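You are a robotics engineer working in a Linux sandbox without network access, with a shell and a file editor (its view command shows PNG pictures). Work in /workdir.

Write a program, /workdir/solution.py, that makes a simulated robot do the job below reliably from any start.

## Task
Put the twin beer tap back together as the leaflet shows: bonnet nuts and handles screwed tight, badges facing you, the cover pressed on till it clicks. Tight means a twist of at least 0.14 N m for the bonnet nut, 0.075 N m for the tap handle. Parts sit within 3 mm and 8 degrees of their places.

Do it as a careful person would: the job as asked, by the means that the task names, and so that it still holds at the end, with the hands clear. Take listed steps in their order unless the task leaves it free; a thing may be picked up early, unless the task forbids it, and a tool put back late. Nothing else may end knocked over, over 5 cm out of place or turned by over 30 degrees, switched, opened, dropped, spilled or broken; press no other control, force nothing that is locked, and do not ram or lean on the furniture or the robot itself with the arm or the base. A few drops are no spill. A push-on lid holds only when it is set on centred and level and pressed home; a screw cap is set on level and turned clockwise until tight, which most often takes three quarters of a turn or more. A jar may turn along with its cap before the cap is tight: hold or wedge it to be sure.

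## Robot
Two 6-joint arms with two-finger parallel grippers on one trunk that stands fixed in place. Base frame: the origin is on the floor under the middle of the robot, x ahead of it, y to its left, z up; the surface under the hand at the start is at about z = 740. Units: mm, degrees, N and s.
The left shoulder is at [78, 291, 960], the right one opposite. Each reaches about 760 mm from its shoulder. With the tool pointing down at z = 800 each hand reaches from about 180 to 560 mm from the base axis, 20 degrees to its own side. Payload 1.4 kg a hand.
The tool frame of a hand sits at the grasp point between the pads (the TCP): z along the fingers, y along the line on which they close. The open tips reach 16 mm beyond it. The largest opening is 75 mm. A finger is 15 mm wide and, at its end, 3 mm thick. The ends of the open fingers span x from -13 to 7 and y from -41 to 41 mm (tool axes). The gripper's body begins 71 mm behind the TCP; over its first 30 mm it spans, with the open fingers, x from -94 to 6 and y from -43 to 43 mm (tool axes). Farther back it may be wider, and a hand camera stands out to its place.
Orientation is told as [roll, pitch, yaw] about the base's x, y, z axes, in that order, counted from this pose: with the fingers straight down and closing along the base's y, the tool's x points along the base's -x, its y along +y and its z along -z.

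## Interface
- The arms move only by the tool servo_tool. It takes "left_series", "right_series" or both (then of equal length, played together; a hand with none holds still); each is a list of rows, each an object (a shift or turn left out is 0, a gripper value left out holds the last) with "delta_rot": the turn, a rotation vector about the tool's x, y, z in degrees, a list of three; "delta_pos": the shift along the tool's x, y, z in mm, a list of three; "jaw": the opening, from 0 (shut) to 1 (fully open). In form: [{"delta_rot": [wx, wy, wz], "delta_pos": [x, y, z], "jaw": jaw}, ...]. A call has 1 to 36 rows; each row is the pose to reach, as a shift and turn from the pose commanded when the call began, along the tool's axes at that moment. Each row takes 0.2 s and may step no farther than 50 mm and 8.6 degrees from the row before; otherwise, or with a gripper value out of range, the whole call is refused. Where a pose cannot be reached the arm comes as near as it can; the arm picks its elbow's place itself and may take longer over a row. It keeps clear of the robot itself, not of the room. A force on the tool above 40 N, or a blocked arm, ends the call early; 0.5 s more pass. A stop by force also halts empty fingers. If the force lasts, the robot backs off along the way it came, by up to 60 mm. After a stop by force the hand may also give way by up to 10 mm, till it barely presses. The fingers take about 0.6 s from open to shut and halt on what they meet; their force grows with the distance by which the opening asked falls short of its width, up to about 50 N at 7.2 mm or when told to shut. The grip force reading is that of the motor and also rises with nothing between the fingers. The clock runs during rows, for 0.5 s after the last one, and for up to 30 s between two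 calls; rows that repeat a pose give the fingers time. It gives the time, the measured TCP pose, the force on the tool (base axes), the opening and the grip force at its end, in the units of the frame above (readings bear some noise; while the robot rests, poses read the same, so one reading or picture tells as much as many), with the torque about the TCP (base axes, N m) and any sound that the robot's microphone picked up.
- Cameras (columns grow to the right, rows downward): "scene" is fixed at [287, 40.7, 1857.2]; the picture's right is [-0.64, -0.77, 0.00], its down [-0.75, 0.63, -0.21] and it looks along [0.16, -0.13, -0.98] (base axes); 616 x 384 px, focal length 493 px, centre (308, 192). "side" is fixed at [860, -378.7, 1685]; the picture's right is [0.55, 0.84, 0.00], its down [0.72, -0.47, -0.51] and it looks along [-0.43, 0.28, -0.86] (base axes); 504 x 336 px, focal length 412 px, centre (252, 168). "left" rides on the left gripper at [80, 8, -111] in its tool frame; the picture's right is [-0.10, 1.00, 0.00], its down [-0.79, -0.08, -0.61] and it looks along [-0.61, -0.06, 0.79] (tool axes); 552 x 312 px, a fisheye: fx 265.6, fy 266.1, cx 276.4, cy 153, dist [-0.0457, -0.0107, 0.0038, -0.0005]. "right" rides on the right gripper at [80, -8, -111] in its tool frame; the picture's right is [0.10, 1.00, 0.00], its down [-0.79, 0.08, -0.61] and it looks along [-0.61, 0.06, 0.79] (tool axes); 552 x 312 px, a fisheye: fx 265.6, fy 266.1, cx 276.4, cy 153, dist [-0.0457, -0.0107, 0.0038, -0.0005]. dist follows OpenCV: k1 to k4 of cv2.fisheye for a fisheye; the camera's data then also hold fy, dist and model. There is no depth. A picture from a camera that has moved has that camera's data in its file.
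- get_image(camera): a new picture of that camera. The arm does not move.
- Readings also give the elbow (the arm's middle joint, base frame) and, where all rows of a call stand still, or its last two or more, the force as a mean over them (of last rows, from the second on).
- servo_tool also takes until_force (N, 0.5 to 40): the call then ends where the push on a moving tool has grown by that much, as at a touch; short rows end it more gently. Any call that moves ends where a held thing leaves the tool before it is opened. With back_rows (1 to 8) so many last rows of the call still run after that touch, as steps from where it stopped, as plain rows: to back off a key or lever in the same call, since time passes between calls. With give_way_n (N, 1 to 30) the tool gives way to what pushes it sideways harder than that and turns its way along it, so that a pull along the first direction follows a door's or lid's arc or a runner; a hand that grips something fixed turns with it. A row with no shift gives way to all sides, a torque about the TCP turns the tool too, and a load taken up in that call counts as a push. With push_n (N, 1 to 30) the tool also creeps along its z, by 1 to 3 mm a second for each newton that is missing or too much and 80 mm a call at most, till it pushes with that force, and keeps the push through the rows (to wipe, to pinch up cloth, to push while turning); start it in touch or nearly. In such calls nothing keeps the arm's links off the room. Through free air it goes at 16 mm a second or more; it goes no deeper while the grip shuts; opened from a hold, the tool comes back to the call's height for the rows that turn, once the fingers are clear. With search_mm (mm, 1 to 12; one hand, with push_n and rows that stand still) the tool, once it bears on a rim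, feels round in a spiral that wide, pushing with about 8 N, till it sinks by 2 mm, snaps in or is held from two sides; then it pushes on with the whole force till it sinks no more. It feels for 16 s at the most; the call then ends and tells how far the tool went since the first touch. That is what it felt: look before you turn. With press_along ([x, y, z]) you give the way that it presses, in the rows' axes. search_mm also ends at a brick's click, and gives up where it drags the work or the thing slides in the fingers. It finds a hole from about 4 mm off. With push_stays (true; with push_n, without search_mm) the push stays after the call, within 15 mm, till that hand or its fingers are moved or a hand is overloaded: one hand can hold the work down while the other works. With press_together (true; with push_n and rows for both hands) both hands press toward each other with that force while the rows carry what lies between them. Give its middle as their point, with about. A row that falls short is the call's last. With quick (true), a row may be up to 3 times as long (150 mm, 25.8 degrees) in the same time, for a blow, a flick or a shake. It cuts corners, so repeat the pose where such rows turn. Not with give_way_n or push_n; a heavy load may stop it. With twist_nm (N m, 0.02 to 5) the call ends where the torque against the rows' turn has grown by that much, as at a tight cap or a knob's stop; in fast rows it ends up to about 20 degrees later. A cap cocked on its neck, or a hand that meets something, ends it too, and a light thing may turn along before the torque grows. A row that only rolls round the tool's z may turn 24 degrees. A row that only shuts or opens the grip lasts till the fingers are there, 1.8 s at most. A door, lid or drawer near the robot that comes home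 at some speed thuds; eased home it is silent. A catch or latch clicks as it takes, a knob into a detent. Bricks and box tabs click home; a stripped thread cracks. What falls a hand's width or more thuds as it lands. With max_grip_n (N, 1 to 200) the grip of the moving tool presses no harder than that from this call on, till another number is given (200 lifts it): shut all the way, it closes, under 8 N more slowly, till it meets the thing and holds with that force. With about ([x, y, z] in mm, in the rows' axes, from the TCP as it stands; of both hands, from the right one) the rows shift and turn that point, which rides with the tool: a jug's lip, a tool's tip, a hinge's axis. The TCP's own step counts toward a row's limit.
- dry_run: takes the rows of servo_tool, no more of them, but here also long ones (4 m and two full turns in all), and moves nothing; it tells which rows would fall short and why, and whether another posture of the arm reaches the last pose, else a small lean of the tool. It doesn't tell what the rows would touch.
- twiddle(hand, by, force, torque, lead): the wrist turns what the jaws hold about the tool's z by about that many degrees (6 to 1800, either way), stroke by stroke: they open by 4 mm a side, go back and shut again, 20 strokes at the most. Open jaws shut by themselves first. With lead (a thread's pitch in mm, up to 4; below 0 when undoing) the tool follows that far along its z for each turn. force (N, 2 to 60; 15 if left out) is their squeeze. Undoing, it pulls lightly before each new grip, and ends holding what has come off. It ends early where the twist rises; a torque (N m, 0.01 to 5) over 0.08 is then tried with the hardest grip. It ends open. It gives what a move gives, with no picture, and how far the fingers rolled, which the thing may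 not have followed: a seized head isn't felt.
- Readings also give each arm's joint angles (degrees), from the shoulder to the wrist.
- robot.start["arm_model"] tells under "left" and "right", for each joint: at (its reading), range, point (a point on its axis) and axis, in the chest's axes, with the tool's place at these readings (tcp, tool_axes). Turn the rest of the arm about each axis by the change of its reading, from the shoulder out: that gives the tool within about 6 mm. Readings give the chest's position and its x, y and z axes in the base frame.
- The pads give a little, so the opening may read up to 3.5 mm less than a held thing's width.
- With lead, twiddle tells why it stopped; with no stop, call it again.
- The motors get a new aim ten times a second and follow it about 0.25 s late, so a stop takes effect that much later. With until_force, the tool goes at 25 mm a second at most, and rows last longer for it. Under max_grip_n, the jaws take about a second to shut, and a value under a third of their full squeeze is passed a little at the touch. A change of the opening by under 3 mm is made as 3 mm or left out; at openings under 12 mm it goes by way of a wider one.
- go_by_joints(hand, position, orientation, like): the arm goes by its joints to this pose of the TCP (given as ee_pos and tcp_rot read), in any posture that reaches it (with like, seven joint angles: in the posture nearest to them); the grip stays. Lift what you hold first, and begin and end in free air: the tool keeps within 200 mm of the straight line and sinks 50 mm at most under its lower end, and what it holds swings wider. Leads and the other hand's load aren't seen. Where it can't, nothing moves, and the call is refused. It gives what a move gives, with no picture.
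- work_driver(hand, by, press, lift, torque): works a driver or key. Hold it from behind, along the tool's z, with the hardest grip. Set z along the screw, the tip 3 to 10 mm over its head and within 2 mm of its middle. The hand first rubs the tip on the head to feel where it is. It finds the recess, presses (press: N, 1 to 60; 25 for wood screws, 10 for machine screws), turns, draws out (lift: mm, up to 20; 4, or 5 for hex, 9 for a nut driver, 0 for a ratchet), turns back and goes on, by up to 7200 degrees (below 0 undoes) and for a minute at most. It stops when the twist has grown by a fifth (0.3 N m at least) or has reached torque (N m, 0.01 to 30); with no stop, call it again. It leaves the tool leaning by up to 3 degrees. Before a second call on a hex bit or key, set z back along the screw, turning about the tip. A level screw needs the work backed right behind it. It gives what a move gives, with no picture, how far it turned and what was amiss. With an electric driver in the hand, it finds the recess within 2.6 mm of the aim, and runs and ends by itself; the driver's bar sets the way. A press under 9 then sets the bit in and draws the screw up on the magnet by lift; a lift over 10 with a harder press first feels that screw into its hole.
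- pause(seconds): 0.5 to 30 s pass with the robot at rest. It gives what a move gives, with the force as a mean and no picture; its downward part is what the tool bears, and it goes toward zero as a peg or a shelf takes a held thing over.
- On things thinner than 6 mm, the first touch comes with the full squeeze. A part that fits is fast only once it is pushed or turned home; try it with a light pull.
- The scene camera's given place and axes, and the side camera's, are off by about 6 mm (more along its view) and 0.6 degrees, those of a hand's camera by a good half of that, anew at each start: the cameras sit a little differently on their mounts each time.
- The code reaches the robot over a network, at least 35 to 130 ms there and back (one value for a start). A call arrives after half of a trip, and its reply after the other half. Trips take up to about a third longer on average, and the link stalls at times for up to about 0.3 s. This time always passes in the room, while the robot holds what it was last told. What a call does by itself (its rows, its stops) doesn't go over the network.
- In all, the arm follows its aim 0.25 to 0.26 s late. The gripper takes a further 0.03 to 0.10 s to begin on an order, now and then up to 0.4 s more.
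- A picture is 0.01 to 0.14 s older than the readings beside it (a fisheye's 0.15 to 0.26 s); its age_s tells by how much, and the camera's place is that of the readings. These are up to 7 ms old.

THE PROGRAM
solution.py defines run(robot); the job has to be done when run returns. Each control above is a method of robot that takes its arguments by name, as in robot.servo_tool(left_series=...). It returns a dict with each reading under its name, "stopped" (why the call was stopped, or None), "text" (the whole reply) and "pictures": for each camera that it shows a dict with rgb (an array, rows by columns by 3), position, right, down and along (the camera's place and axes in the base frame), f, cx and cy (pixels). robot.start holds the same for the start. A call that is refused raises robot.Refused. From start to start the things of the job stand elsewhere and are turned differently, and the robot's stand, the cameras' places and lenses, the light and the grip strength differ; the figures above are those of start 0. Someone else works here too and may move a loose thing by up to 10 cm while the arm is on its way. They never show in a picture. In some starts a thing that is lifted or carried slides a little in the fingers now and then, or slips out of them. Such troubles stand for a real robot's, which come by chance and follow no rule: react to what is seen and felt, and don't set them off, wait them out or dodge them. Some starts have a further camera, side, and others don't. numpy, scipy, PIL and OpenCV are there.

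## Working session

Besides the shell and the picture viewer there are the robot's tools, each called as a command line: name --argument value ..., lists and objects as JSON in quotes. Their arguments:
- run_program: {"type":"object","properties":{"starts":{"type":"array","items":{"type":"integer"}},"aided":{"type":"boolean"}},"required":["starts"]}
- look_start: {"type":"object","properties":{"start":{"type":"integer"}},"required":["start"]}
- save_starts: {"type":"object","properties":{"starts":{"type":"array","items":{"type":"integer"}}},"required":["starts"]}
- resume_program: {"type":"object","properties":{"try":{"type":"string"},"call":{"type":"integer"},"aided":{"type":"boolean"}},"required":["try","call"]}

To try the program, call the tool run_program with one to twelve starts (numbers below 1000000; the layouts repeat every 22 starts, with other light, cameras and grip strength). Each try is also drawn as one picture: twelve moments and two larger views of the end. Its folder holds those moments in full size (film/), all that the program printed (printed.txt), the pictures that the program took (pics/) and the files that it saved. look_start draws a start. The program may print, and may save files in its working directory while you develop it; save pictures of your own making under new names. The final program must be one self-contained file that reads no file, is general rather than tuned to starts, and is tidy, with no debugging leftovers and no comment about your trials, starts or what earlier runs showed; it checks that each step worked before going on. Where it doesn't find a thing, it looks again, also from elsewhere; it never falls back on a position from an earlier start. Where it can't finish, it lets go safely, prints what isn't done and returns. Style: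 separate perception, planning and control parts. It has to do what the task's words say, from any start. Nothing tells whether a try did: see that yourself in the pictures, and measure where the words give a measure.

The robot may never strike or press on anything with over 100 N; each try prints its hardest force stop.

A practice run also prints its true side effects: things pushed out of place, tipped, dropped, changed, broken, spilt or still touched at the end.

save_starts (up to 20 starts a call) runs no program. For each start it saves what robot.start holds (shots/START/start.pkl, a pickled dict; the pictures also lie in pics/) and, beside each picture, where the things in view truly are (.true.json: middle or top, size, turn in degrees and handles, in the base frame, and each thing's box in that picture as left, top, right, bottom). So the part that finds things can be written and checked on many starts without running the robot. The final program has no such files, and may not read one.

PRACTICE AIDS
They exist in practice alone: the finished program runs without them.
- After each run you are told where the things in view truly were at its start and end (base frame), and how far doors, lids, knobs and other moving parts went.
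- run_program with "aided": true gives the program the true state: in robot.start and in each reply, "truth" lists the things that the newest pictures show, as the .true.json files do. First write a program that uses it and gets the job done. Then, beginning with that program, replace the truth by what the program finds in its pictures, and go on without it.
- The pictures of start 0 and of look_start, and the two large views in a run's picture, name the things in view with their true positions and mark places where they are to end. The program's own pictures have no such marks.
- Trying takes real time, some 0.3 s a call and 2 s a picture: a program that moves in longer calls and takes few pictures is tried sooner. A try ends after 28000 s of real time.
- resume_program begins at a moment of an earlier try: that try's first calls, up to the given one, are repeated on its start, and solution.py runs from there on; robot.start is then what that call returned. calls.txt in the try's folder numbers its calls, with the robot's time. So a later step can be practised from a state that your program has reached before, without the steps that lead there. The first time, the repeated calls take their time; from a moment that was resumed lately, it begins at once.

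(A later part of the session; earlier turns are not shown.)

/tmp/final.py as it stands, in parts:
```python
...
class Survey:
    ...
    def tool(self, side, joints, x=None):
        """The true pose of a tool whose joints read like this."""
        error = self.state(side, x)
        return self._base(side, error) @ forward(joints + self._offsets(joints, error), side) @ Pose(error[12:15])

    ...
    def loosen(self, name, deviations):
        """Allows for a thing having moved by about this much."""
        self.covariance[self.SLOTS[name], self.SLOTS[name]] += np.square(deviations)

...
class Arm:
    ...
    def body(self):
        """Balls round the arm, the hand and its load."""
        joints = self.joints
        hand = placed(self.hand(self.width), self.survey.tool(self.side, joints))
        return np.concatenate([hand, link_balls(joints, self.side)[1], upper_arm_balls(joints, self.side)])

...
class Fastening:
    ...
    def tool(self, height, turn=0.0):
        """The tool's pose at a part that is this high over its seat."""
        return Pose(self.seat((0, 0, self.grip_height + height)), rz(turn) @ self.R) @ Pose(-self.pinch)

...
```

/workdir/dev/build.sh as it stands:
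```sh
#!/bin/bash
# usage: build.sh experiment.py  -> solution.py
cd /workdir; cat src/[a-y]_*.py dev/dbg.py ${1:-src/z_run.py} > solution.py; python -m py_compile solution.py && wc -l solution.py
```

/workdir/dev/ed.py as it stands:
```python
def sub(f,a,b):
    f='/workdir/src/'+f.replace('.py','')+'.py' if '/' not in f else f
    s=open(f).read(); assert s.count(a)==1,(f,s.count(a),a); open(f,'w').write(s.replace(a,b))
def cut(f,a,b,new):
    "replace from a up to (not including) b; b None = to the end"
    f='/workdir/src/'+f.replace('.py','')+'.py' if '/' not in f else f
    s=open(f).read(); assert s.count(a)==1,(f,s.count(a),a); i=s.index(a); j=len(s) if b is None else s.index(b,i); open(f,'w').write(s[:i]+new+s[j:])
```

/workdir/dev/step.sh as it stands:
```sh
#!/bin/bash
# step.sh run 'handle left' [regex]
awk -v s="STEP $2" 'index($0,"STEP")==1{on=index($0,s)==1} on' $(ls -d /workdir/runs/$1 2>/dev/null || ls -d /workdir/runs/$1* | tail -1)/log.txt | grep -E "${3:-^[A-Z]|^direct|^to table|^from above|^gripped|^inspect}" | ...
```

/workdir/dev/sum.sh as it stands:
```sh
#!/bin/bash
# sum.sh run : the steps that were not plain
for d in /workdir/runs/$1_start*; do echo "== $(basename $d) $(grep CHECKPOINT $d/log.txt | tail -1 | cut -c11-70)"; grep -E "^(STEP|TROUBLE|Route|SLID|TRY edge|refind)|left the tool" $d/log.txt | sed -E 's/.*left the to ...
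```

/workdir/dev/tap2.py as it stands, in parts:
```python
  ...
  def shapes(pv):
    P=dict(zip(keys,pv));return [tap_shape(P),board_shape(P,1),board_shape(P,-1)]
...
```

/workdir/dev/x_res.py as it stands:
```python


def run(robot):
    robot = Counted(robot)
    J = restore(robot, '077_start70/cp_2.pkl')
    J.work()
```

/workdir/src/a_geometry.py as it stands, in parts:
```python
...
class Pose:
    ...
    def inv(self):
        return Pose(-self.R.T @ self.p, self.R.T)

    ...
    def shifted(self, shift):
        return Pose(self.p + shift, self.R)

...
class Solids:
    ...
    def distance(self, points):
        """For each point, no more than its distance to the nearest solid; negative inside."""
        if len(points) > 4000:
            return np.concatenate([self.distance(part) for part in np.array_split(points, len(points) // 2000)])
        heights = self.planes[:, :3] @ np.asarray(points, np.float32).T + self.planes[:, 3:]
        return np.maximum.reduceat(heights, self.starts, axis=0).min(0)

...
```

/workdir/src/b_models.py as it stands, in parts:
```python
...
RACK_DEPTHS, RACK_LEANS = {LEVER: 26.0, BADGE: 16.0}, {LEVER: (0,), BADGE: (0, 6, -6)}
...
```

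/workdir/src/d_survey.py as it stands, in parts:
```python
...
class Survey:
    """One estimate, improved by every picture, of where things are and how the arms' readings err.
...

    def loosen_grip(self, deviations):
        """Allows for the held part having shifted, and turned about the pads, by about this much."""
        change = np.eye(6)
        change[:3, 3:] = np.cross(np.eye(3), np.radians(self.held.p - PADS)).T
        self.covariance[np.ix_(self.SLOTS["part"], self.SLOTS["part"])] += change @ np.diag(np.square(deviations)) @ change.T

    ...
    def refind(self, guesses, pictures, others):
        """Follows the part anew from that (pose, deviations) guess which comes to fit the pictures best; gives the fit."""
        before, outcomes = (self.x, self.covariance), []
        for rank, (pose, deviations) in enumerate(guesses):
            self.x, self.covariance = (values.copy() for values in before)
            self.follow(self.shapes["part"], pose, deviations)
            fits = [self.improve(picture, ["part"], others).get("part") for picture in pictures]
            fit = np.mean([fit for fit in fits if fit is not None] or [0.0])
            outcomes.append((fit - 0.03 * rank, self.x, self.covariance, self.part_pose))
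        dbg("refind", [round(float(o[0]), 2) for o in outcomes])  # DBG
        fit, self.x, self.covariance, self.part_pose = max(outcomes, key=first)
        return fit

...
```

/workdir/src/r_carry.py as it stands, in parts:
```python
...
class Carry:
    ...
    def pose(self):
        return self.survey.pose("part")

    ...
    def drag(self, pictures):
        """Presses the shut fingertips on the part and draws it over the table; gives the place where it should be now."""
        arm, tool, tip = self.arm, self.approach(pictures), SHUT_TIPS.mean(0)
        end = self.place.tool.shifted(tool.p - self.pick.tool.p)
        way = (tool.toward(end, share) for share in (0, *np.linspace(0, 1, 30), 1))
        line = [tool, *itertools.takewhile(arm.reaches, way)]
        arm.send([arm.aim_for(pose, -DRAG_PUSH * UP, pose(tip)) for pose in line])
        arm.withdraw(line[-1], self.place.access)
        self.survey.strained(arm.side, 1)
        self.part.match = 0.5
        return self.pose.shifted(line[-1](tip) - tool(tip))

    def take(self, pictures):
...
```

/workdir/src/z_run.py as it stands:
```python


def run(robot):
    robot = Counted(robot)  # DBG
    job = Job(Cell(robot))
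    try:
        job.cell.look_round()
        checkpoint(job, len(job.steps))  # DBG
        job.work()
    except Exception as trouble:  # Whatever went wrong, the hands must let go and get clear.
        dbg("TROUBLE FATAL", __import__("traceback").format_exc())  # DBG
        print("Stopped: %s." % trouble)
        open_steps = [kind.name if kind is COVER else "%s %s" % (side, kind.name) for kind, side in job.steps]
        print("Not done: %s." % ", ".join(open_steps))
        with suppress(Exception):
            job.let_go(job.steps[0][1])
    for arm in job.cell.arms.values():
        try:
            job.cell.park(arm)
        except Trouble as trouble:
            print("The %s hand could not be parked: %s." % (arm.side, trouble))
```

```bash
cd /workdir && grep -E "refind|^T |TROUBLE|Route|board \[" runs/078_start70/log.txt | cut -c1-150 | head -24; dev/step.sh 077_start70 'handle left' 'Route|TROUBLE|send|improve.*board' 150 | head -60
```

```text
left board [243.6, 524.41, 10.14] 0.85
Route badg fit 1.3 ('left', 20, 20) [-91.0, 176.0, 44.0] 0
refind [0.63, 0.6, 0.71]
T 1 badge - fit 0.75 off [-86.5, 104.1, -76.2] tilt 9 F [3, 3, -1]
T 2 badge - fit 0.74 off [-86.2, 104.0, -76.1] tilt 9 F [0, 1, 0]
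T 3 badge H fit 0.70 off [-86.5, 103.8, -32.8] tilt 7 F [1, 2, -2]
T 4 badge H fit 0.68 off [0.3, 0.7, 32.0] tilt 0 F [-1, 0, 1]
T 5 badge H fit 0.68 off [-0.6, 0.4, 17.3] tilt 0 F [0, 1, 1]
T 6 badge H fit 0.70 off [0.2, -0.6, 8.8] tilt 0 F [-1, 0, 0]
T 7 badge H fit 0.71 off [0.1, -0.7, 0.8] tilt 0 F [0, 1, 3]
T 8 badge - fit 0.74 off [0.2, -0.5, 1.7] tilt 1 F [1, 0, -2]
refind [0.74, 0.7]
T 9 badge - fit 0.74 off [0.2, -0.1, 1.0] tilt 2 F [-5, -3, -2]
Route badg fit 1.33 ('left', 28, 28) [18.0, -202.0, 44.0] 0
refind [0.74, 0.71, 0.68]
T 10 badge - fit 0.73 off [18.0, -132.4, -76.5] tilt 1 F [10, 1, -1]
T 11 badge - fit 0.75 off [18.2, -132.8, -76.6] tilt 2 F [-6, -1, 1]
T 12 badge H fit 0.72 off [16.0, -131.4, -37.2] tilt 2 F [0, 0, -2]
T 13 badge H fit 0.75 off [-1.0, 1.2, 29.5] tilt 1 F [5, 2, -1]
T 14 badge H fit 0.75 off [1.1, 0.3, 20.6] tilt 0 F [0, 0, 2]
T 15 badge H fit 0.73 off [0.7, 0.1, 17.9] tilt 0 F [-5, 0, -1]
T 16 badge H fit 0.76 off [-0.3, -0.5, 8.9] tilt 0 F [0, -1, -1]
T 17 badge H fit 0.78 off [-0.2, -0.8, 1.1] tilt 0 F [-2, 0, 3]
T 18 badge - fit 0.74 off [-0.1, -1.0, 2.1] tilt 2 F [3, 1, -1]
  send l 14 to [421.6,472.8,886.3] err [-1.1,-1.0,1.7] [-0.4,0.1,0.1] F [-1.2,-1.6,2.0] T [-0.08,0.05,-0.02] w 45.5 0.0  
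  send l 16 to [506.2,465.1,844.1] err [1.0,2.3,0.9] [0.1,-0.3,-0.0] F [-7.1,-3.0,-0.8] T [0.03,0.0,0.01] w 45.5 0.0  
improve left doubt 2.2 ['tap','left board','right board'] [[589.0,897.0],[0.0,0.0],[16.0,28.0]]
improve left doubt 2.6 ['tap','left board','right board'] [[259.0,372.0],[13.0,26.0],[21.0,47.0]]
  send l 14 to [292.9,442.9,899.2] err [-0.7,0.3,-0.0] [-0.1,0.4,0.3] F [3.0,1.9,0.6] T [0.03,0.06,0.05] w 45.5 0.0  
  send l 9 to [298.2,377.4,883.3] err [-0.6,0.5,-0.8] [-0.3,0.2,-0.3] F [1.9,1.7,0.6] T [0.0,0.0,-0.04] w 45.5 0.1  
improve left doubt 1.8 ['tap','left board','right board'] [[152.0,253.0],[53.0,91.0],[11.0,16.0]]
improve left doubt 1.8 ['tap','left board','right board'] [[346.0,549.0],[73.0,124.0],[37.0,55.0]]
Route hand drag 4.64 ('left',19,19) [-58.0,119.0,10.0] 88
  send l 12 to [358.0,450.3,821.7] err [-1.1,2.3,0.6] [0.2,-0.0,-0.1] F [-0.5,0.0,2.1] T [0.04,0.04,-0.02] w 0.0 39.8  
  send l 3 to [352.5,444.8,818.6] err [-0.9,0.4,-1.7] [-0.0,0.2,-0.3] F [2.9,1.7,-1.4] T [0.02,0.03,-0.03] w 0.0 40.2  
improve left doubt 2.7 ['tap','left board','right board','part'] [[557.0,819.0],[94.0,134.0],[4.0,10.0],[82.0,118.0]]
improve left doubt 2.7 ['tap','left board','part'] [[557.0,819.0],[94.0,134.0],[82.0,118.0]]
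  send l 4 to [357.3,446.7,793.5] err [-0.5,1.1,0.1] [0.2,0.3,0.2] F [-0.3,0.0,1.4] T [0.02,0.04,0.0] w 0.0 40.1  
improve left doubt 1.4 ['tap','left board','right board','part'] [[456.0,680.0],[94.0,135.0],[0.0,2.0],[71.0,105.0]]
  send l 3 to [356.7,446.4,780.4] err [-0.5,1.0,1.0] [0.3,0.2,0.1] F [-0.9,-0.5,1.2] T [0.03,0.03,-0.03] w 0.0 40.5  
  send l 2 to [356.5,446.8,779.0] err [-0.7,1.1,0.2] [0.3,0.3,0.3] F [-3.9,-3.1,3.0] T [0.07,0.03,-0.02] w 0.0 39.7  
  send l 3 to [356.9,445.3,778.1] err [-0.3,-0.3,3.7] [-0.1,0.2,0.4] F [-1.4,0.4,5.8] T [0.06,0.08,-0.02] w 0.0 40.3  
  send l 2 to [357.1,445.4,777.8] err [0.0,-0.9,5.1] [-0.9,0.3,0.7] F [-2.6,-0.6,7.2] T [0.1,0.07,-0.02] w 0.0 40.1  
  send l 2 to [357.2,445.8,777.5] err [0.3,-1.2,6.4] [-1.4,0.3,0.8] F [-0.2,1.8,9.1] T [0.05,0.08,0.02] w 0.0 39.9  
  send l 33 to [357.3,528.4,763.9] err [1.0,1.3,-0.1] [-0.1,-0.4,0.4] F [-3.0,-4.0,1.5] T [0.0,0.0,0.06] w 0.0 39.8  
  send l 6 to [356.4,524.3,811.5] err [-0.8,1.4,-2.7] [-0.0,0.3,0.1] F [0.5,0.0,-3.6] T [0.06,-0.01,-0.01] w 0.0 40.5  
  send l 10 to [330.3,512.0,837.6] err [-0.1,0.2,-0.9] [-0.4,-0.0,0.2] F [-3.0,-1.6,-0.4] T [0.01,-0.07,-0.01] w 0.0 40.3  
  send l 8 to [344.5,495.9,838.4] err [1.1,0.9,-0.0] [-0.2,-0.2,-0.3] F [-0.6,-0.2,0.0] T [0.01,-0.04,-0.02] w 0.0 39.8  
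improve left doubt 1.9 ['tap','left board','right board'] [[417.0,695.0],[30.0,114.0],[15.0,22.0]]
improve left doubt 1.8 ['tap','right board'] [[420.0,693.0],[16.0,23.0]]
improve left doubt 1.3 ['tap','left board','right board'] [[420.0,622.0],[30.0,112.0],[0.0,0.0]]
improve left doubt 1.3 ['tap','right board'] [[422.0,622.0],[0.0,0.0]]
Route hand rest 3.01 ('left',3,0) [-43.0,156.0,14.0] 93
  send l 9 to [342.0,516.4,813.9] err [-0.2,1.5,1.2] [-0.1,0.1,-0.4] F [0.1,-0.8,1.9] T [0.05,0.03,-0.06] w 30.9 0.1  
  send l 3 to [334.9,512.7,808.0] err [-1.0,1.0,-0.8] [-0.3,0.5,-0.3] F [2.6,2.8,-0.7] T [-0.01,0.03,-0.03] w 30.9 0.1  
improve left doubt 2.5 ['tap','left board','right board','part'] [[73.0,99.0],[34.0,86.0],[0.0,0.0],[65.0,129.0]]
improve left doubt 2.7 ['tap','right board','part'] [[75.0,101.0],[0.0,0.0],[66.0,130.0]]
  send l 4 to [335.7,512.9,784.0] err [-0.6,0.8,1.0] [-0.2,0.1,-0.3] F [0.2,0.2,1.8] T [0.01,-0.03,-0.03] w 30.9 0.0  
improve left doubt 1.7 ['tap','left board','right board','part'] [[47.0,65.0],[26.0,78.0],[0.0,0.0],[68.0,135.0]]
improve left doubt 1.8 ['tap','right board','part'] [[49.0,66.0],[0.0,0.0],[68.0,134.0]]
  send l 3 to [335.9,513.3,769.4] err [-0.2,1.0,0.7] [-0.1,0.0,-0.1] F [-0.1,0.2,2.2] T [-0.03,0.04,-0.04] w 30.9 0.0  
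  send l 3 to [335.6,512.5,766.5] err [-0.2,0.4,2.4] [-0.2,-0.1,-0.0] F [1.1,0.9,6.6] T [-0.07,0.11,-0.01] w 30.9 0.0  
  send l 2 to [335.3,512.8,766.2] err [-0.4,0.3,3.0] [-0.3,-0.2,0.0] F [-2.1,-1.0,7.7] T [-0.02,0.09,0.02] w 30.9 0.4  
  send l 2 to [335.8,512.3,766.0] err [0.0,-0.4,3.5] [-0.4,-0.0,-0.0] F [-2.9,-2.6,7.3] T [-0.03,0.14,-0.02] w 30.9 0.1  
  send l 2 to [333.1,510.7,765.6] err [-2.7,-2.0,3.0] [-0.8,0.5,-0.4] F [-1.6,-0.3,8.5] T [-0.05,0.11,0.01] w 0.0 39.9 {'max_grip_n': 200} 
  send l 2 to [339.0,513.3,766.0] err [3.2,0.7,3.6] [-0.5,-0.7,0.1] F [-1.5,-2.1,7.7] T [-0.02,0.09,0.0] w 30.9 0.0 {'max_grip_n': 200} 
  send l 5 to [336.6,513.5,805.2] err [0.3,0.1,-1.5] [-0.3,-0.1,0.2] F [1.0,1.4,-2.6] T [-0.02,-0.05,0.02] w 30.9 0.0  
TROUBLE handle left the fingers missed the handle
  send l 3 to [337.7,513.5,825.4] err [0.6,-0.4,-1.7] [-0.3,0.0,-0.1] F [-0.2,0.1,-2.3] T [-0.02,-0.05,-0.01] w 30.9 0.0  
  send l 16 to [263.9,511.9,894.9] err [1.3,2.7,-1.0] [0.0,-0.1,0.3] F [2.6,2.8,0.3] T [0.06,0.01,0.01] w 30.9 0.2  
  send l 10 to [298.4,461.4,895.9] err [0.1,1.0,-0.0] [-0.2,-0.1,-0.3] F [1.9,2.6,0.7] T [0.0,-0.04,-0.04] w 30.9 0.1  
  send l 10 to [236.0,292.4,1009.6] err [0.8,1.9,-0.8] [-0.1,-0.0,0.2] F [1.0,-0.9,-1.2] T [0.04,-0.01,0.0] w 30.9 0.1  
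improve left doubt 1.6 ['tap','left board','right board'] [[291.0,506.0],[40.0,103.0],[20.0,33.0]]
improve left doubt 1.5 ['tap','right board'] [[293.0,505.0],[20.0,32.0]]
improve left doubt 1.4 ['tap','left board','right board'] [[494.0,728.0],[45.0,111.0],[4.0,11.0]]
improve left doubt 1.4 ['tap','left board'] [[494.0,728.0],[45.0,111.0]]
improve scene doubt 0.2 ['tap','left board','right board'] [[154.0,289.0],[8.0,14.0],[57.0,81.0]]
  send l 12 to [279.9,512.6,885.1] err [-1.2,1.3,0.9] [0.2,0.3,0.2] F [0.0,-0.6,1.6] T [-0.02,0.06,0.03] w 30.9 0.0  
  send l 15 to [298.9,389.6,883.1] err [-0.9,0.2,-1.0] [-0.5,0.2,-0.1] F [2.4,0.9,0.6] T [-0.06,0.03,-0.02] w 30.9 0.1  
improve left doubt 1.7 ['tap','left board','right board'] [[115.0,198.0],[41.0,96.0],[2.0,4.0]]
improve left doubt 1.9 ['tap','left board','right board'] [[441.0,691.0],[37.0,131.0],[30.0,45.0]]
improve left doubt 2.0 ['tap','right board'] [[442.0,690.0],[31.0,46.0]]
Route hand drag 4.01 ('left',21,21) [-50.0,133.0,10.0] 88
  send l 11 to [353.5,465.8,820.7] err [-0.4,2.6,0.0] [0.6,0.0,-0.2] F [-1.0,0.1,0.9] T [0.04,0.02,0.0] w 0.0 40.0  
```

```bash
cd /workdir && cat > /tmp/e4.py <<'EOF'
from ed import *
sub('d_survey', '''    def loosen_grip(self, deviations):
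''', '''    def jolt(self, points):
        """Allows for a board having been pushed, if it lies close to these points."""
        for name in self.known:
            if name != "tap" and self.shapes[name].body.distance(self.pose(name).inv(points)).min() < 25:
                self.loosen(name, [5, 5, 2])

    def loosen_grip(self, deviations):
''')
sub('r_carry', """        self.part.match = 0.5
        return self.pose.shifted(line[-1](tip) - tool(tip))
""", """        self.part.match, shift = 0.5, line[-1](tip) - tool(tip)
        self.survey.jolt(np.concatenate([self.part.surface + share * shift for share in (0.5, 1)]))
        return self.pose.shifted(shift)
""")
EOF
dev/py /tmp/e4.py; grep -n "def surface" -B2 -A6 src/e_parts.py; grep -n "CHECKPOINT" runs/077_start70/log.txt | tail -5 | head -1;  sed -i 's/cp_2/cp_4/' dev/x_res.py; dev/build.sh dev/x_res.py
```

```text
28-
29-    @property
30:    def surface(self):
31-        return self.middle + self.kind.points @ self.pose.R.T
32-
33-    def propped(self, solids):
34-        """Whether it rests on something on both sides of its middle."""
35-        gaps = np.minimum(self.surface[:, 2] - TABLE, solids.distance(self.surface))
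36-        offsets = (self.surface[gaps < max(gaps.min(), 0) + 2] - self.middle) @ unit(self.pose.axis * [1, 1, 0])
798:CHECKPOINT 4 call 415 real 617 cpu 105 rss 386
3034 solution.py
```

resume_program --try "077_start70" --call 415

```text
start 70: the program ran to its end; ended at 1374 s after 297 calls; force stops 0; side effects: none; picture: runs/079_start70/film.png
truly, at the start (base frame, mm): seat ring middle [249.0, 481.0, 756.0], turned -26.0 degrees; ball lever middle [297.0, 541.0, 788.0], turned -77.0 degrees; friction ring middle [189.0, 243.0, 744.0], turned -117.0 degrees; beer badge middle [313.0, 468.0, 783.0], turned -77.0 degrees; seat ring middle [561.0, 73.0, 746.0], turned 150.0 degrees; ball lever middle [691.0, 216.0, 788.0], turned -52.0 degrees; friction ring middle [366.0, 258.0, 744.0], turned -81.0 degrees; water badge middle [645.0, 275.0, 783.0], turned -52.0 degrees; bonnet nut middle [222.0, 611.0, 767.0], turned -99.0 degrees; tap handle middle [363.0, 447.0, 751.0], turned -25.0 degrees; bonnet nut middle [581.0, 274.0, 767.0], turned -59.0 degrees; tap handle middle [511.0, 41.0, 751.0], turned -101.0 degrees; manifold cover middle [392.0, 182.0, 747.0], turned -54.0 degrees; parts board middle [257.0, 532.0, 759.0], turned -77.0 degrees
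truly, at the end (base frame, mm): seat ring middle [387.0, 401.0, 839.0], turned 12.0 degrees; ball lever middle [387.0, 401.0, 855.0], turned -48.0 degrees; friction ring middle [388.0, 401.0, 858.0], turned 54.0 degrees; beer badge middle [440.0, 454.0, 861.0], turned -44.0 degrees; seat ring middle [486.0, 302.0, 839.0], turned 163.0 degrees; ball lever middle [486.0, 302.0, 855.0], turned -45.0 degrees; friction ring middle [487.0, 301.0, 858.0], turned -109.0 degrees; water badge middle [538.0, 353.0, 861.0], turned -45.0 degrees; bonnet nut middle [387.0, 401.0, 849.0], turned -134.0 degrees; tap handle middle [387.0, 401.0, 922.0], turned -4.0 degrees; bonnet nut middle [486.0, 302.0, 849.0], turned -85.0 degrees; tap handle middle [486.0, 302.0, 922.0], turned 179.0 degrees; manifold cover middle [489.0, 404.0, 843.0], turned -19.0 degrees; leaflet middle [701.0, 475.0, 873.0], turned -43.0 degrees; parts board middle [659.0, 191.0, 759.0], turned -52.0 degrees; parts board middle [252.0, 532.0, 759.0], turned -79.0 degrees
```

```bash
cd /workdir && dev/sum.sh 079 700 | cut -c1-700; grep -E "^improve.*left board" runs/079_start70/log.txt | sed -n 8,16p | cut -c1-160
```

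```text
== 079_start70  0 call 712 real 620 cpu 89 rss 352
handle left: hand drag 4.66 left 28 28 [-58 119 10] 88 | refind [0.57] | hand drag 2.94 left 14 14 [-49 147 11] 88 | refind [0.74] | hand rest 3.07 left 15 10 [-18 194 10] 87 | refind [0.75] | hand fit 1.1 left 27 60 [-365 -140 10] 87 | refind [0.74] | e | 
improve left doubt 1.3 ['tap', 'left board', 'right board'] [[414.0, 624.0], [70.0, 110.0], [0.0, 0.0]]
improve left doubt 1.9 ['tap', 'left board', 'right board', 'part'] [[533.0, 826.0], [83.0, 134.0], [14.0, 28.0], [115.0, 157.0]]
improve left doubt 1.1 ['tap', 'left board', 'right board', 'part'] [[425.0, 674.0], [64.0, 122.0], [18.0, 28.0], [80.0, 111.0]]
improve left doubt 3.2 ['tap', 'left board', 'right board'] [[229.0, 403.0], [76.0, 136.0], [9.0, 14.0]]
improve left doubt 2.2 ['tap', 'left board', 'right board'] [[268.0, 389.0], [63.0, 94.0], [0.0, 0.0]]
improve left doubt 2.6 ['tap', 'left board', 'right board', 'part'] [[14.0, 19.0], [71.0, 119.0], [0.0, 0.0], [99.0, 137.0]]
improve left doubt 1.5 ['tap', 'left board', 'right board', 'part'] [[12.0, 16.0], [71.0, 116.0], [0.0, 0.0], [106.0, 143.0]]
improve left doubt 1.7 ['tap', 'left board', 'right board'] [[15.0, 19.0], [60.0, 93.0], [0.0, 0.0]]
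improve left doubt 2.0 ['tap', 'left board', 'right board'] [[0.0, 0.0], [0.0, 0.0], [30.0, 36.0]]
```

```bash
cd /workdir && cat dev/sum.sh; sed -i 's/        dbg("refind", \[round(float(o\[0\]), 2) for o in outcomes\])  # DBG/        len(outcomes) > 1 and dbg("refind", [round(float(o[0]), 2) for o in outcomes])  # DBG/' src/d_survey.py; grep -n '"refind"' src/d_survey.py; dev/build.sh
```

```text
#!/bin/bash
# sum.sh run : the steps that were not plain
for d in /workdir/runs/$1_start*; do echo "== $(basename $d) $(grep CHECKPOINT $d/log.txt | tail -1 | cut -c11-70)"; grep -E "^(STEP|TROUBLE|Route|SLID|TRY edge|refind)|left the tool" $d/log.txt | sed -E 's/.*left the tool.*/DROP/; s/^TROUBLE.* (left|right) (the|no|there|a) /!\2 /; s/^TRY edge.*/e/; s/^Route //; s/^SLID/S/; s/[(),\x27]//g; s/\.0\b//g' | cut -c1-75 | awk '/^STEP/{printf "\n%s: ", substr($0,6); next}{printf "%s | ", $0}' | grep -E "!|rest|drag|inf|DROP|e \| e \| e" | cut -c1-${2:-600}; done
388:        len(outcomes) > 1 and dbg("refind", [round(float(o[0]), 2) for o in outcomes])  # DBG
3049 solution.py
```

run_program --starts '[77,78,79,80,81,82,83,85]'

```text
start 77: the program ran to its end; ended at 1612 s after 1130 calls; force stops 0; side effects: none; picture: runs/080_start77/film.png
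truly, at the start (base frame, mm): seat ring middle [284.0, 123.0, 746.0], turned 57.0 degrees; ball lever middle [520.0, 224.0, 788.0], turned -113.0 degrees; friction ring middle [481.0, -63.0, 750.0], turned -75.0 degrees; beer badge middle [490.0, 155.0, 783.0], turned -113.0 degrees; seat ring middle [432.0, -215.0, 756.0], turned 17.0 degrees; ball lever middle [498.0, -330.0, 788.0], turned -92.0 degrees; friction ring middle [350.0, -132.0, 744.0], turned -11.0 degrees; water badge middle [501.0, -256.0, 783.0], turned -92.0 degrees; bonnet nut middle [578.0, 62.0, 761.0], turned -40.0 degrees; tap handle middle [450.0, 287.0, 760.0], turned 164.0 degrees; bonnet nut middle [224.0, -95.0, 757.0], turned 89.0 degrees; tap handle middle [314.0, -381.0, 751.0], turned -178.0 degrees; manifold cover middle [367.0, -37.0, 747.0], turned 62.0 degrees; parts board middle [483.0, 239.0, 759.0], turned -113.0 degrees; parts board middle [458.0, -329.0, 759.0], turned -92.0 degrees
truly, at the end (base frame, mm): seat ring middle [284.0, 123.0, 746.0], turned 57.0 degrees; ball lever middle [520.0, 224.0, 788.0], turned -113.0 degrees; friction ring middle [481.0, -63.0, 750.0], turned -75.0 degrees; beer badge middle [490.0, 155.0, 783.0], turned -113.0 degrees; seat ring middle [432.0, -215.0, 756.0], turned 17.0 degrees; ball lever middle [498.0, -330.0, 788.0], turned -92.0 degrees; friction ring middle [350.0, -132.0, 744.0], turned -11.0 degrees; water badge middle [501.0, -256.0, 783.0], turned -92.0 degrees; bonnet nut middle [617.0, 115.0, 757.0], turned -40.0 degrees; tap handle middle [450.0, 287.0, 760.0], turned 164.0 degrees; bonnet nut middle [224.0, -95.0, 757.0], turned 89.0 degrees; tap handle middle [314.0, -381.0, 751.0], turned -178.0 degrees; manifold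 cover middle [532.0, -60.0, 843.0], turned 51.0 degrees; parts board middle [458.0, -329.0, 759.0], turned -92.0 degrees; parts board middle [483.0, 239.0, 759.0], turned -113.0 degrees
Stopped: no cover could be found.
Not done: cover, left seat ring, right seat ring, left ball lever, right ball lever, left friction ring, right friction ring, left bonnet nut, right bonnet nut, left handle, right handle, left badge, right badge.

start 78: the program ran to its end; ended at 1465 s after 793 calls; force stops 0; side effects: none; picture: runs/080_start78/film.png
truly, at the start (base frame, mm): seat ring middle [691.0, 63.0, 746.0], turned -140.0 degrees; ball lever middle [495.0, 139.0, 788.0], turned -81.0 degrees; friction ring middle [413.0, -58.0, 744.0], turned -104.0 degrees; beer badge middle [506.0, 65.0, 783.0], turned -81.0 degrees; seat ring middle [428.0, -544.0, 749.0], turned -180.0 degrees; ball lever middle [526.0, -403.0, 788.0], turned -86.0 degrees; friction ring middle [398.0, -257.0, 744.0], turned 126.0 degrees; water badge middle [522.0, -329.0, 783.0], turned -86.0 degrees; bonnet nut middle [607.0, 162.0, 757.0], turned -152.0 degrees; tap handle middle [408.0, 315.0, 751.0], turned -92.0 degrees; bonnet nut middle [650.0, -355.0, 757.0], turned -103.0 degrees; tap handle middle [621.0, -471.0, 751.0], turned -168.0 degrees; manifold cover middle [292.0, -425.0, 747.0], turned 84.0 degrees; parts board middle [487.0, -406.0, 759.0], turned -86.0 degrees; parts board middle [455.0, 133.0, 759.0], turned -81.0 degrees
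truly, at the end (base frame, mm): ball lever middle [506.0, -91.0, 855.0], turned -92.0 degrees; beer badge middle [582.0, -90.0, 861.0], turned -91.0 degrees; ball lever middle [506.0, -231.0, 855.0], turned -91.0 degrees; friction ring middle [507.0, -231.0, 858.0], turned 115.0 degrees; water badge middle [582.0, -230.0, 861.0], turned -91.0 degrees; bonnet nut middle [507.0, -90.0, 849.0], turned -171.0 degrees; tap handle middle [506.0, -91.0, 922.0], turned -172.0 degrees; bonnet nut middle [507.0, -230.0, 849.0], turned -113.0 degrees; tap handle middle [506.0, -231.0, 922.0], turned -171.0 degrees; manifold cover middle [582.0, -160.0, 843.0], turned -175.0 degrees; parts board middle [455.0, 133.0, 759.0], turned -81.0 degrees; parts board middle [486.0, -406.0, 759.0], turned -86.0 degrees

start 79: the program ran to its end; ended at 1629 s after 862 calls; force stops 0; side effects: none; picture: runs/080_start79/film.png
truly, at the start (base frame, mm): seat ring middle [482.0, -32.0, 746.0], turned 126.0 degrees; ball lever middle [544.0, 125.0, 788.0], turned -113.0 degrees; friction ring middle [351.0, -187.0, 744.0], turned 137.0 degrees; beer badge middle [514.0, 56.0, 783.0], turned -113.0 degrees; seat ring middle [437.0, -134.0, 746.0], turned 143.0 degrees; ball lever middle [537.0, -425.0, 788.0], turned -90.0 degrees; friction ring middle [437.0, -354.0, 754.0], turned 66.0 degrees; water badge middle [537.0, -350.0, 783.0], turned -90.0 degrees; bonnet nut middle [362.0, 87.0, 756.0], turned 65.0 degrees; tap handle middle [575.0, 69.0, 758.0], turned -69.0 degrees; bonnet nut middle [610.0, -527.0, 757.0], turned 54.0 degrees; tap handle middle [309.0, -219.0, 751.0], turned 69.0 degrees; manifold cover middle [333.0, -315.0, 747.0],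 turned 33.0 degrees; parts board middle [497.0, -425.0, 759.0], turned -90.0 degrees; parts board middle [507.0, 140.0, 759.0], turned -113.0 degrees
truly, at the end (base frame, mm): seat ring middle [507.0, -90.0, 839.0], turned 91.0 degrees; ball lever middle [506.0, -91.0, 855.0], turned -91.0 degrees; friction ring middle [506.0, -90.0, 858.0], turned 129.0 degrees; beer badge middle [583.0, -90.0, 861.0], turned -90.0 degrees; seat ring middle [507.0, -230.0, 839.0], turned 121.0 degrees; ball lever middle [507.0, -230.0, 855.0], turned -91.0 degrees; friction ring middle [507.0, -230.0, 858.0], turned 79.0 degrees; water badge middle [580.0, -230.0, 861.0], turned -90.0 degrees; bonnet nut middle [507.0, -90.0, 849.0], turned 24.0 degrees; tap handle middle [506.0, -91.0, 922.0], turned -160.0 degrees; bonnet nut middle [507.0, -230.0, 849.0], turned 74.0 degrees; tap handle middle [507.0, -230.0, 922.0], turned -102.0 degrees; manifold cover middle [582.0, -160.0, 843.0], turned 13.0 degrees; parts board middle [497.0, -425.0, 759.0], turned -90.0 degrees; parts board middle [507.0, 140.0, 759.0], turned -113.0 degrees

start 80: the program ran to its end; ended at 1355 s after 745 calls; force stops 0; side effects: none; picture: runs/080_start80/film.png
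truly, at the start (base frame, mm): seat ring middle [431.0, 256.0, 750.0], turned -150.0 degrees; ball lever middle [466.0, 127.0, 788.0], turned -96.0 degrees; friction ring middle [545.0, 161.0, 744.0], turned -12.0 degrees; beer badge middle [458.0, 53.0, 783.0], turned -96.0 degrees; seat ring middle [320.0, -161.0, 746.0], turned 142.0 degrees; ball lever middle [487.0, -425.0, 788.0], turned -90.0 degrees; friction ring middle [550.0, -350.0, 744.0], turned 7.0 degrees; water badge middle [487.0, -350.0, 783.0], turned -90.0 degrees; bonnet nut middle [404.0, 292.0, 757.0], turned 10.0 degrees; tap handle middle [297.0, -1.0, 751.0], turned -10.0 degrees; bonnet nut middle [316.0, -259.0, 757.0], turned -87.0 degrees; tap handle middle [377.0, -507.0, 760.0], turned 82.0 degrees; manifold cover middle [231.0, -374.0, 747.0], turned 6.0 degrees; parts board middle [426.0, 132.0, 759.0], turned -96.0 degrees; parts board middle [447.0, -425.0, 759.0], turned -90.0 degrees
truly, at the end (base frame, mm): ball lever middle [457.0, -90.0, 855.0], turned -90.0 degrees; friction ring middle [457.0, -90.0, 858.0], turned -35.0 degrees; beer badge middle [532.0, -90.0, 861.0], turned -89.0 degrees; seat ring middle [457.0, -230.0, 839.0], turned 150.0 degrees; ball lever middle [456.0, -230.0, 855.0], turned -90.0 degrees; friction ring middle [457.0, -230.0, 858.0], turned 82.0 degrees; water badge middle [532.0, -230.0, 861.0], turned -91.0 degrees; bonnet nut middle [457.0, -90.0, 849.0], turned -173.0 degrees; tap handle middle [457.0, -90.0, 922.0], turned -135.0 degrees; bonnet nut middle [457.0, -230.0, 849.0], turned -117.0 degrees; tap handle middle [456.0, -230.0, 922.0], turned 158.0 degrees; manifold cover middle [532.0, -160.0, 843.0], turned 66.0 degrees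; parts board middle [426.0, 132.0, 759.0], turned -96.0 degrees; parts board middle [447.0, -425.0, 759.0], turned -90.0 degrees

start 81: the program ran to its end; ended at 1516 s after 832 calls; force stops 0; side effects: none; picture: runs/080_start81/film.png
truly, at the start (base frame, mm): seat ring middle [434.0, 162.0, 746.0], turned 79.0 degrees; ball lever middle [537.0, 305.0, 788.0], turned -90.0 degrees; friction ring middle [499.0, 41.0, 744.0], turned 21.0 degrees; beer badge middle [537.0, 230.0, 783.0], turned -90.0 degrees; seat ring middle [330.0, -381.0, 746.0], turned 20.0 degrees; ball lever middle [620.0, -244.0, 788.0], turned -72.0 degrees; friction ring middle [555.0, -161.0, 754.0], turned 125.0 degrees; water badge middle [596.0, -173.0, 783.0], turned -72.0 degrees; bonnet nut middle [333.0, 343.0, 757.0], turned -1.0 degrees; tap handle middle [543.0, 175.0, 750.0], turned 84.0 degrees; bonnet nut middle [314.0, -101.0, 757.0], turned -14.0 degrees; tap handle middle [575.0, -212.0, 761.0], turned 6.0 degrees; manifold cover middle [412.0, 54.0, 747.0], turned -57.0 degrees; parts board middle [497.0, 305.0, 759.0], turned -90.0 degrees; parts board middle [582.0, -257.0, 759.0], turned -72.0 degrees
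truly, at the end (base frame, mm): ball lever middle [507.0, 110.0, 855.0], turned -92.0 degrees; friction ring middle [507.0, 110.0, 858.0], turned 4.0 degrees; beer badge middle [582.0, 110.0, 861.0], turned -90.0 degrees; ball lever middle [507.0, -31.0, 855.0], turned -91.0 degrees; friction ring middle [506.0, -30.0, 858.0], turned 135.0 degrees; water badge middle [582.0, -31.0, 861.0], turned -90.0 degrees; bonnet nut middle [507.0, 110.0, 849.0], turned -61.0 degrees; tap handle middle [507.0, 110.0, 922.0], turned -151.0 degrees; bonnet nut middle [507.0, -30.0, 849.0], turned -44.0 degrees; tap handle middle [507.0, -31.0, 922.0], turned -67.0 degrees; manifold cover middle [582.0, 40.0, 843.0], turned -37.0 degrees; parts board middle [496.0, 309.0, 759.0], turned -90.0 degrees; parts board middle [582.0, -257.0, 759.0], turned -72.0 degrees

start 82: the program ran to its end; ended at 1349 s after 767 calls; force stops 0; side effects: none; picture: runs/080_start82/film.png
truly, at the start (base frame, mm): seat ring middle [485.0, 421.0, 746.0], turned -161.0 degrees; ball lever middle [481.0, 229.0, 788.0], turned -80.0 degrees; friction ring middle [330.0, -59.0, 744.0], turned -147.0 degrees; beer badge middle [494.0, 155.0, 783.0], turned -80.0 degrees; seat ring middle [700.0, -410.0, 746.0], turned 56.0 degrees; ball lever middle [593.0, -298.0, 788.0], turned -76.0 degrees; friction ring middle [314.0, -376.0, 744.0], turned 59.0 degrees; water badge middle [574.0, -226.0, 783.0], turned -76.0 degrees; bonnet nut middle [435.0, 59.0, 757.0], turned -164.0 degrees; tap handle middle [421.0, 290.0, 761.0], turned -103.0 degrees; bonnet nut middle [411.0, -266.0, 757.0], turned 52.0 degrees; tap handle middle [646.0, -394.0, 760.0], turned 176.0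 degrees; manifold cover middle [276.0, 12.0, 747.0], turned 40.0 degrees; parts board middle [441.0, 222.0, 759.0], turned -80.0 degrees; parts board middle [554.0, -308.0, 759.0], turned -76.0 degrees
truly, at the end (base frame, mm): ball lever middle [456.0, 10.0, 855.0], turned -92.0 degrees; beer badge middle [532.0, 9.0, 861.0], turned -89.0 degrees; seat ring middle [457.0, -130.0, 839.0], turned 91.0 degrees; ball lever middle [457.0, -130.0, 855.0], turned -92.0 degrees; friction ring middle [457.0, -131.0, 858.0], turned 134.0 degrees; water badge middle [532.0, -130.0, 861.0], turned -89.0 degrees; bonnet nut middle [457.0, 10.0, 849.0], turned -165.0 degrees; tap handle middle [456.0, 10.0, 922.0], turned 154.0 degrees; bonnet nut middle [457.0, -130.0, 849.0], turned 80.0 degrees; tap handle middle [457.0, -130.0, 922.0], turned -142.0 degrees; manifold cover middle [532.0, -60.0, 843.0], turned -10.0 degrees; parts board middle [441.0, 222.0, 759.0], turned -80.0 degrees; parts board middle [554.0, -308.0, 759.0], turned -76.0 degrees

start 83: the program ran to its end; ended at 1442 s after 783 calls; force stops 0; side effects: none; picture: runs/080_start83/film.png
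truly, at the start (base frame, mm): seat ring middle [464.0, -22.0, 746.0], turned -114.0 degrees; ball lever middle [488.0, 296.0, 788.0], turned -69.0 degrees; friction ring middle [434.0, -68.0, 744.0], turned -23.0 degrees; beer badge middle [515.0, 226.0, 783.0], turned -69.0 degrees; seat ring middle [548.0, 99.0, 752.0], turned 27.0 degrees; ball lever middle [535.0, -318.0, 788.0], turned -88.0 degrees; friction ring middle [543.0, -161.0, 744.0], turned 154.0 degrees; water badge middle [532.0, -243.0, 783.0], turned -88.0 degrees; bonnet nut middle [367.0, 176.0, 757.0], turned 100.0 degrees; tap handle middle [624.0, 202.0, 751.0], turned -23.0 degrees; bonnet nut middle [504.0, -428.0, 767.0], turned -10.0 degrees; tap handle middle [475.0, -292.0, 761.0], turned 63.0 degrees; manifold cover middle [367.0, -46.0, 747.0], turned -139.0 degrees; parts board middle [450.0, 281.0, 759.0], turned -69.0 degrees; parts board middle [495.0, -319.0, 759.0], turned -88.0 degrees
truly, at the end (base frame, mm): ball lever middle [506.0, 60.0, 855.0], turned -91.0 degrees; beer badge middle [582.0, 60.0, 861.0], turned -91.0 degrees; ball lever middle [507.0, -80.0, 855.0], turned -91.0 degrees; friction ring middle [508.0, -80.0, 858.0], turned 153.0 degrees; water badge middle [582.0, -80.0, 861.0], turned -91.0 degrees; bonnet nut middle [507.0, 60.0, 849.0], turned -168.0 degrees; tap handle middle [506.0, 60.0, 922.0], turned 154.0 degrees; bonnet nut middle [507.0, -80.0, 849.0], turned 30.0 degrees; tap handle middle [507.0, -80.0, 922.0], turned -167.0 degrees; manifold cover middle [582.0, -10.0, 843.0], turned -149.0 degrees; parts board middle [450.0, 281.0, 759.0], turned -69.0 degrees; parts board middle [495.0, -319.0, 759.0], turned -87.0 degrees

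start 85: the program ran to its end; ended at 1528 s after 858 calls; force stops 0; side effects: none; picture: runs/080_start85/film.png
truly, at the start (base frame, mm): seat ring middle [393.0, 218.0, 749.0], turned 95.0 degrees; ball lever middle [527.0, 144.0, 788.0], turned -90.0 degrees; friction ring middle [597.0, 49.0, 744.0], turned -56.0 degrees; beer badge middle [528.0, 69.0, 783.0], turned -90.0 degrees; seat ring middle [542.0, -483.0, 756.0], turned -48.0 degrees; ball lever middle [560.0, -399.0, 788.0], turned -89.0 degrees; friction ring middle [401.0, -229.0, 744.0], turned 143.0 degrees; water badge middle [558.0, -324.0, 783.0], turned -89.0 degrees; bonnet nut middle [448.0, 116.0, 767.0], turned 32.0 degrees; tap handle middle [340.0, 67.0, 751.0], turned -116.0 degrees; bonnet nut middle [667.0, -289.0, 757.0], turned 84.0 degrees; tap handle middle [475.0, -418.0, 761.0], turned 132.0 degrees; manifold cover middle [312.0, -312.0, 747.0], turned -112.0 degrees; parts board middle [487.0, 144.0, 759.0], turned -90.0 degrees; parts board middle [520.0, -400.0, 759.0], turned -89.0 degrees
truly, at the end (base frame, mm): seat ring middle [507.0, -40.0, 839.0], turned 0.0 degrees; ball lever middle [506.0, -41.0, 855.0], turned -91.0 degrees; beer badge middle [580.0, -40.0, 861.0], turned -90.0 degrees; seat ring middle [507.0, -180.0, 839.0], turned -31.0 degrees; ball lever middle [506.0, -180.0, 855.0], turned -91.0 degrees; friction ring middle [506.0, -181.0, 858.0], turned 145.0 degrees; water badge middle [582.0, -180.0, 861.0], turned -91.0 degrees; bonnet nut middle [507.0, -40.0, 849.0], turned 22.0 degrees; tap handle middle [506.0, -41.0, 922.0], turned 164.0 degrees; bonnet nut middle [507.0, -180.0, 849.0], turned 87.0 degrees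; tap handle middle [506.0, -180.0, 922.0], turned 178.0 degrees; manifold cover middle [582.0, -110.0, 843.0], turned -142.0 degrees; parts board middle [487.0, 144.0, 759.0], turned -89.0 degrees; parts board middle [520.0, -400.0, 759.0], turned -89.0 degrees
```

```bash
cd /workdir; grep -nE "^(STEP|TROUBLE|Route|SLID|TRY|refind|T |from above|inspect)|heard|left the tool" runs/080_start77/log.txt | cut -c1-170 | head -60
```

```text
75:STEP cover left
81:inspect cover [357.84, -41.11, 746.92] 0.11 0.76
84:Route cove fit 0.93 ('right', 20, 20) [-165.0, 23.0, 7.0] 0
90:T 1 cover - fit 0.76 off [-165.2, 23.4, -96.2] tilt 0 F [1, 0, 1]
93:T 2 cover - fit 0.79 off [-165.1, 23.4, -96.2] tilt 0 F [1, 0, 2]
105:T 3 cover H fit 0.76 off [-167.4, 22.8, -52.8] tilt 0 F [0, 0, -3]
111:T 4 cover H fit 0.75 off [2.2, -1.6, 21.2] tilt 0 F [-7, -3, -1]
112:TRY edge cover 0 0
120:T 5 cover H fit 0.68 off [-3.3, -1.0, 9.1] tilt 6 F [-6, -4, 0]
127:SLID
129:T 6 cover H fit 0.71 off [2.0, 1.6, 13.9] tilt 0 F [-6, -3, -1]
130:  send r 34 to [522.7, -68.3, 856.3] err [2.6, -0.4, -0.9] [-0.2, -0.8, 0.2] F [-6.1, -2.0, -3.1] T [-0.04, -0.15, -0.06] w 42.5 49.9  heard: snap
135:T 7 cover H fit 0.73 off [-0.1, -0.4, -1.0] tilt 0 F [-6, -2, -3]
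139:T 8 cover - fit 0.76 off [-0.1, -0.4, -0.3] tilt 1 F [1, 1, -1]
140:from above 0.77 right 0 20.0
144:T 9 cover - fit 0.74 off [0.7, 0.1, -1.2] tilt 1 F [8, 3, 1]
149:T 10 cover - fit 0.75 off [0.6, 0.2, -1.1] tilt 1 F [-2, -2, 1]
204:TROUBLE cover left the cover did not click
215:refind [0.76, 0.73]
216:T 11 cover - fit 0.76 off [0.0, 0.0, -0.9] tilt 0 F [1, -1, 1]
217:from above 0.85 right 0 25.0
221:T 12 cover - fit 0.74 off [0.2, 0.1, -0.8] tilt 0 F [0, 0, 2]
224:T 13 cover - fit 0.78 off [0.0, -0.1, -0.4] tilt 0 F [2, 1, 2]
278:TROUBLE cover left the cover did not click
289:refind [0.76, 0.73]
290:T 14 cover - fit 0.76 off [0.0, 0.1, -1.3] tilt 1 F [1, -1, 1]
291:from above 0.86 right 0 25.0
295:T 15 cover - fit 0.74 off [0.4, -0.0, -1.1] tilt 0 F [0, -1, 2]
298:T 16 cover - fit 0.76 off [0.2, -0.1, -0.8] tilt 0 F [1, 0, 2]
353:TROUBLE cover left the cover did not click
364:refind [0.76, 0.73]
365:T 17 cover - fit 0.76 off [-0.0, 0.1, -1.5] tilt 0 F [1, -1, 1]
366:from above 0.87 right 0 20.0
372:T 18 cover - fit 0.77 off [-0.0, 0.3, -0.9] tilt 1 F [8, 3, 2]
375:T 19 cover - fit 0.78 off [-0.0, 0.3, -0.8] tilt 1 F [7, 4, 1]
429:TROUBLE cover left the cover did not click
440:refind [0.76, 0.73]
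441:T 20 cover - fit 0.76 off [0.1, 0.1, -0.7] tilt 0 F [1, -1, 1]
442:from above 0.88 right 0 20.0
446:T 21 cover - fit 0.72 off [0.3, -0.1, -0.8] tilt 0 F [1, 1, 0]
451:T 22 cover - fit 0.74 off [0.3, -0.0, -0.9] tilt 0 F [-1, -2, -2]
506:TROUBLE cover left the cover did not click
517:refind [0.76, 0.73]
518:T 23 cover - fit 0.76 off [0.1, 0.2, -0.6] tilt 0 F [1, -1, 1]
519:from above 1.09 right 0 25.0
524:T 24 cover - fit 0.76 off [-0.0, 0.2, -0.6] tilt 0 F [4, 3, 2]
528:T 25 cover - fit 0.74 off [-0.0, -0.2, -0.2] tilt 0 F [0, 0, -1]
583:TROUBLE cover left the cover did not click
594:refind [0.76, 0.73]
595:T 26 cover - fit 0.76 off [0.1, 0.2, -0.3] tilt 0 F [1, -1, 1]
596:from above 1.11 right 0 25.0
601:T 27 cover - fit 0.74 off [0.0, 0.0, -0.5] tilt 0 F [-7, -4, -2]
605:T 28 cover - fit 0.73 off [-0.0, -0.1, -0.5] tilt 0 F [-3, -1, -2]
662:TROUBLE cover left the cover did not click
673:refind [0.76, 0.73]
674:T 29 cover - fit 0.76 off [0.0, -0.0, -0.3] tilt 1 F [1, -1, 1]
675:from above 1.12 left 0 35.0
680:T 30 cover - fit 0.76 off [-0.2, 0.1, -0.3] tilt 0 F [-8, 6, -2]
685:T 31 cover - fit 0.76 off [-0.3, 0.2, -0.2] tilt 0 F [2, -1, -1]
741:TROUBLE cover left the cover did not click
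```

```bash
cd /workdir && dev/sum.sh 080 330 | grep -v "^cover left: cove fit.*the cover is not on its place" | cut -c1-330
```

```text
== 080_start77  13 call 46 real 88 cpu 20 rss 454
cover left: cove fit 0.93 right 20 20 [-165 23 7] 0 | e | S | !the cover did not click | refind [0.76 0.73] | !the cover did not click | refind [0.76 0.73] | !the cover did not click | refind [0.76 0.73] | !the cover did not click | refind [0.76 0.73] | !the cover did not click | refind [0.76 0.73] | !the cover did not click | r
== 080_start78  0 call 792 real 969 cpu 169 rss 456
seat ring right: seat rest 3.9 right 0 0 [-155 -384 9] 90 | seat fit 2.01 left 29 60 [-291 161 9] 89 | e | 
friction ring left: fric fit 0.96 right 20 20 [-169 102 4] 0 | !the friction ring is no longer where it was | fric fit 0.77 right 21 20 [-250 145 4] 1 | e | 
handle right: hand rest 1.83 right 25 20 [39 -311 10] 87 | hand fit 0.72 right 18 70 [-289 160 11] 88 | e | 
== 080_start79  0 call 861 real 1079 cpu 184 rss 453
seat ring left: seat fit 1.17 left 30 30 [-100 128 6] 0 | e | S | e | e | e | e | e | e | e | S | e | S | e | e | S | e | S | S | S | S | e | S | S | e | !the seat ring does not go into its place | seat fit 0.74 right 21 20 [-251 114 6] 1 | e | 
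handle left: hand rest 1.88 left 23 30 [-2 227 11] 81 | hand fit 0.63 right 16 70 [-296 151 10] 86 | e | 
== 080_start80  0 call 744 real 917 cpu 156 rss 452
== 080_start81  0 call 831 real 1025 cpu 185 rss 457
bonnet nut left: bonn fit 1.07 left 20 20 [-249 303 17] 1 | !the bonnet nut is no longer where it was | bonn fit 0.86 left 20 20 [-216 376 18] 1 | refind [0.66 0.64] | 
handle left: hand drag 3.09 left 43 43 [-40 136 11] 87 | hand rest 3.46 left 49 51 [-77 142 12] 87 | hand fit 0.63 right 17 70 [-279 -87 10] 87 | e | e | 
badge left: badg fit 1.19 left 28 28 [-47 194 44] 0 | refind [0.78 0.75 0.71] | e | e | e | refind [0.69 0.65] | 
== 080_start82  0 call 766 real 912 cpu 152 rss 450
seat ring right: seat rest 3.88 right 40 40 [169 -350 6] 1 | seat fit 0.63 right 10 10 [-247 66 6] 0 | e | 
== 080_start83  0 call 782 real 979 cpu 184 rss 451
seat ring left: seat rest 4.13 left 40 40 [-34 109 11] 1 | seat fit 0.77 left 20 20 [-269 40 6] 0 | e | 
bonnet nut left: bonn rest 3.49 left 50 40 [-214 186 17] 90 | bonn fit 0.92 left 20 20 [-267 40 17] 1 | refind [0.67 0.64] | 
handle left: hand rest 3.08 left 15 5 [43 213 10] 87 | hand fit 0.7 right 7 80 [-267 40 11] 87 | e | 
== 080_start85  0 call 857 real 1045 cpu 177 rss 458
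seat ring right: seat fit 0.78 right 21 20 [-39 -373 16] 1 | !the seat ring is no longer where it was | seat fit 0.76 right 20 20 [-72 -285 16] 0 | e | 
friction ring left: fric fit 2.07 left 40 40 [16 159 4] 0 | e | e | e | 
handle right: hand fit 0.78 right 7 80 [-104 -305 20] 87 | e | S | e | e | e | e | e | e | e | e | e | e | e | 
```

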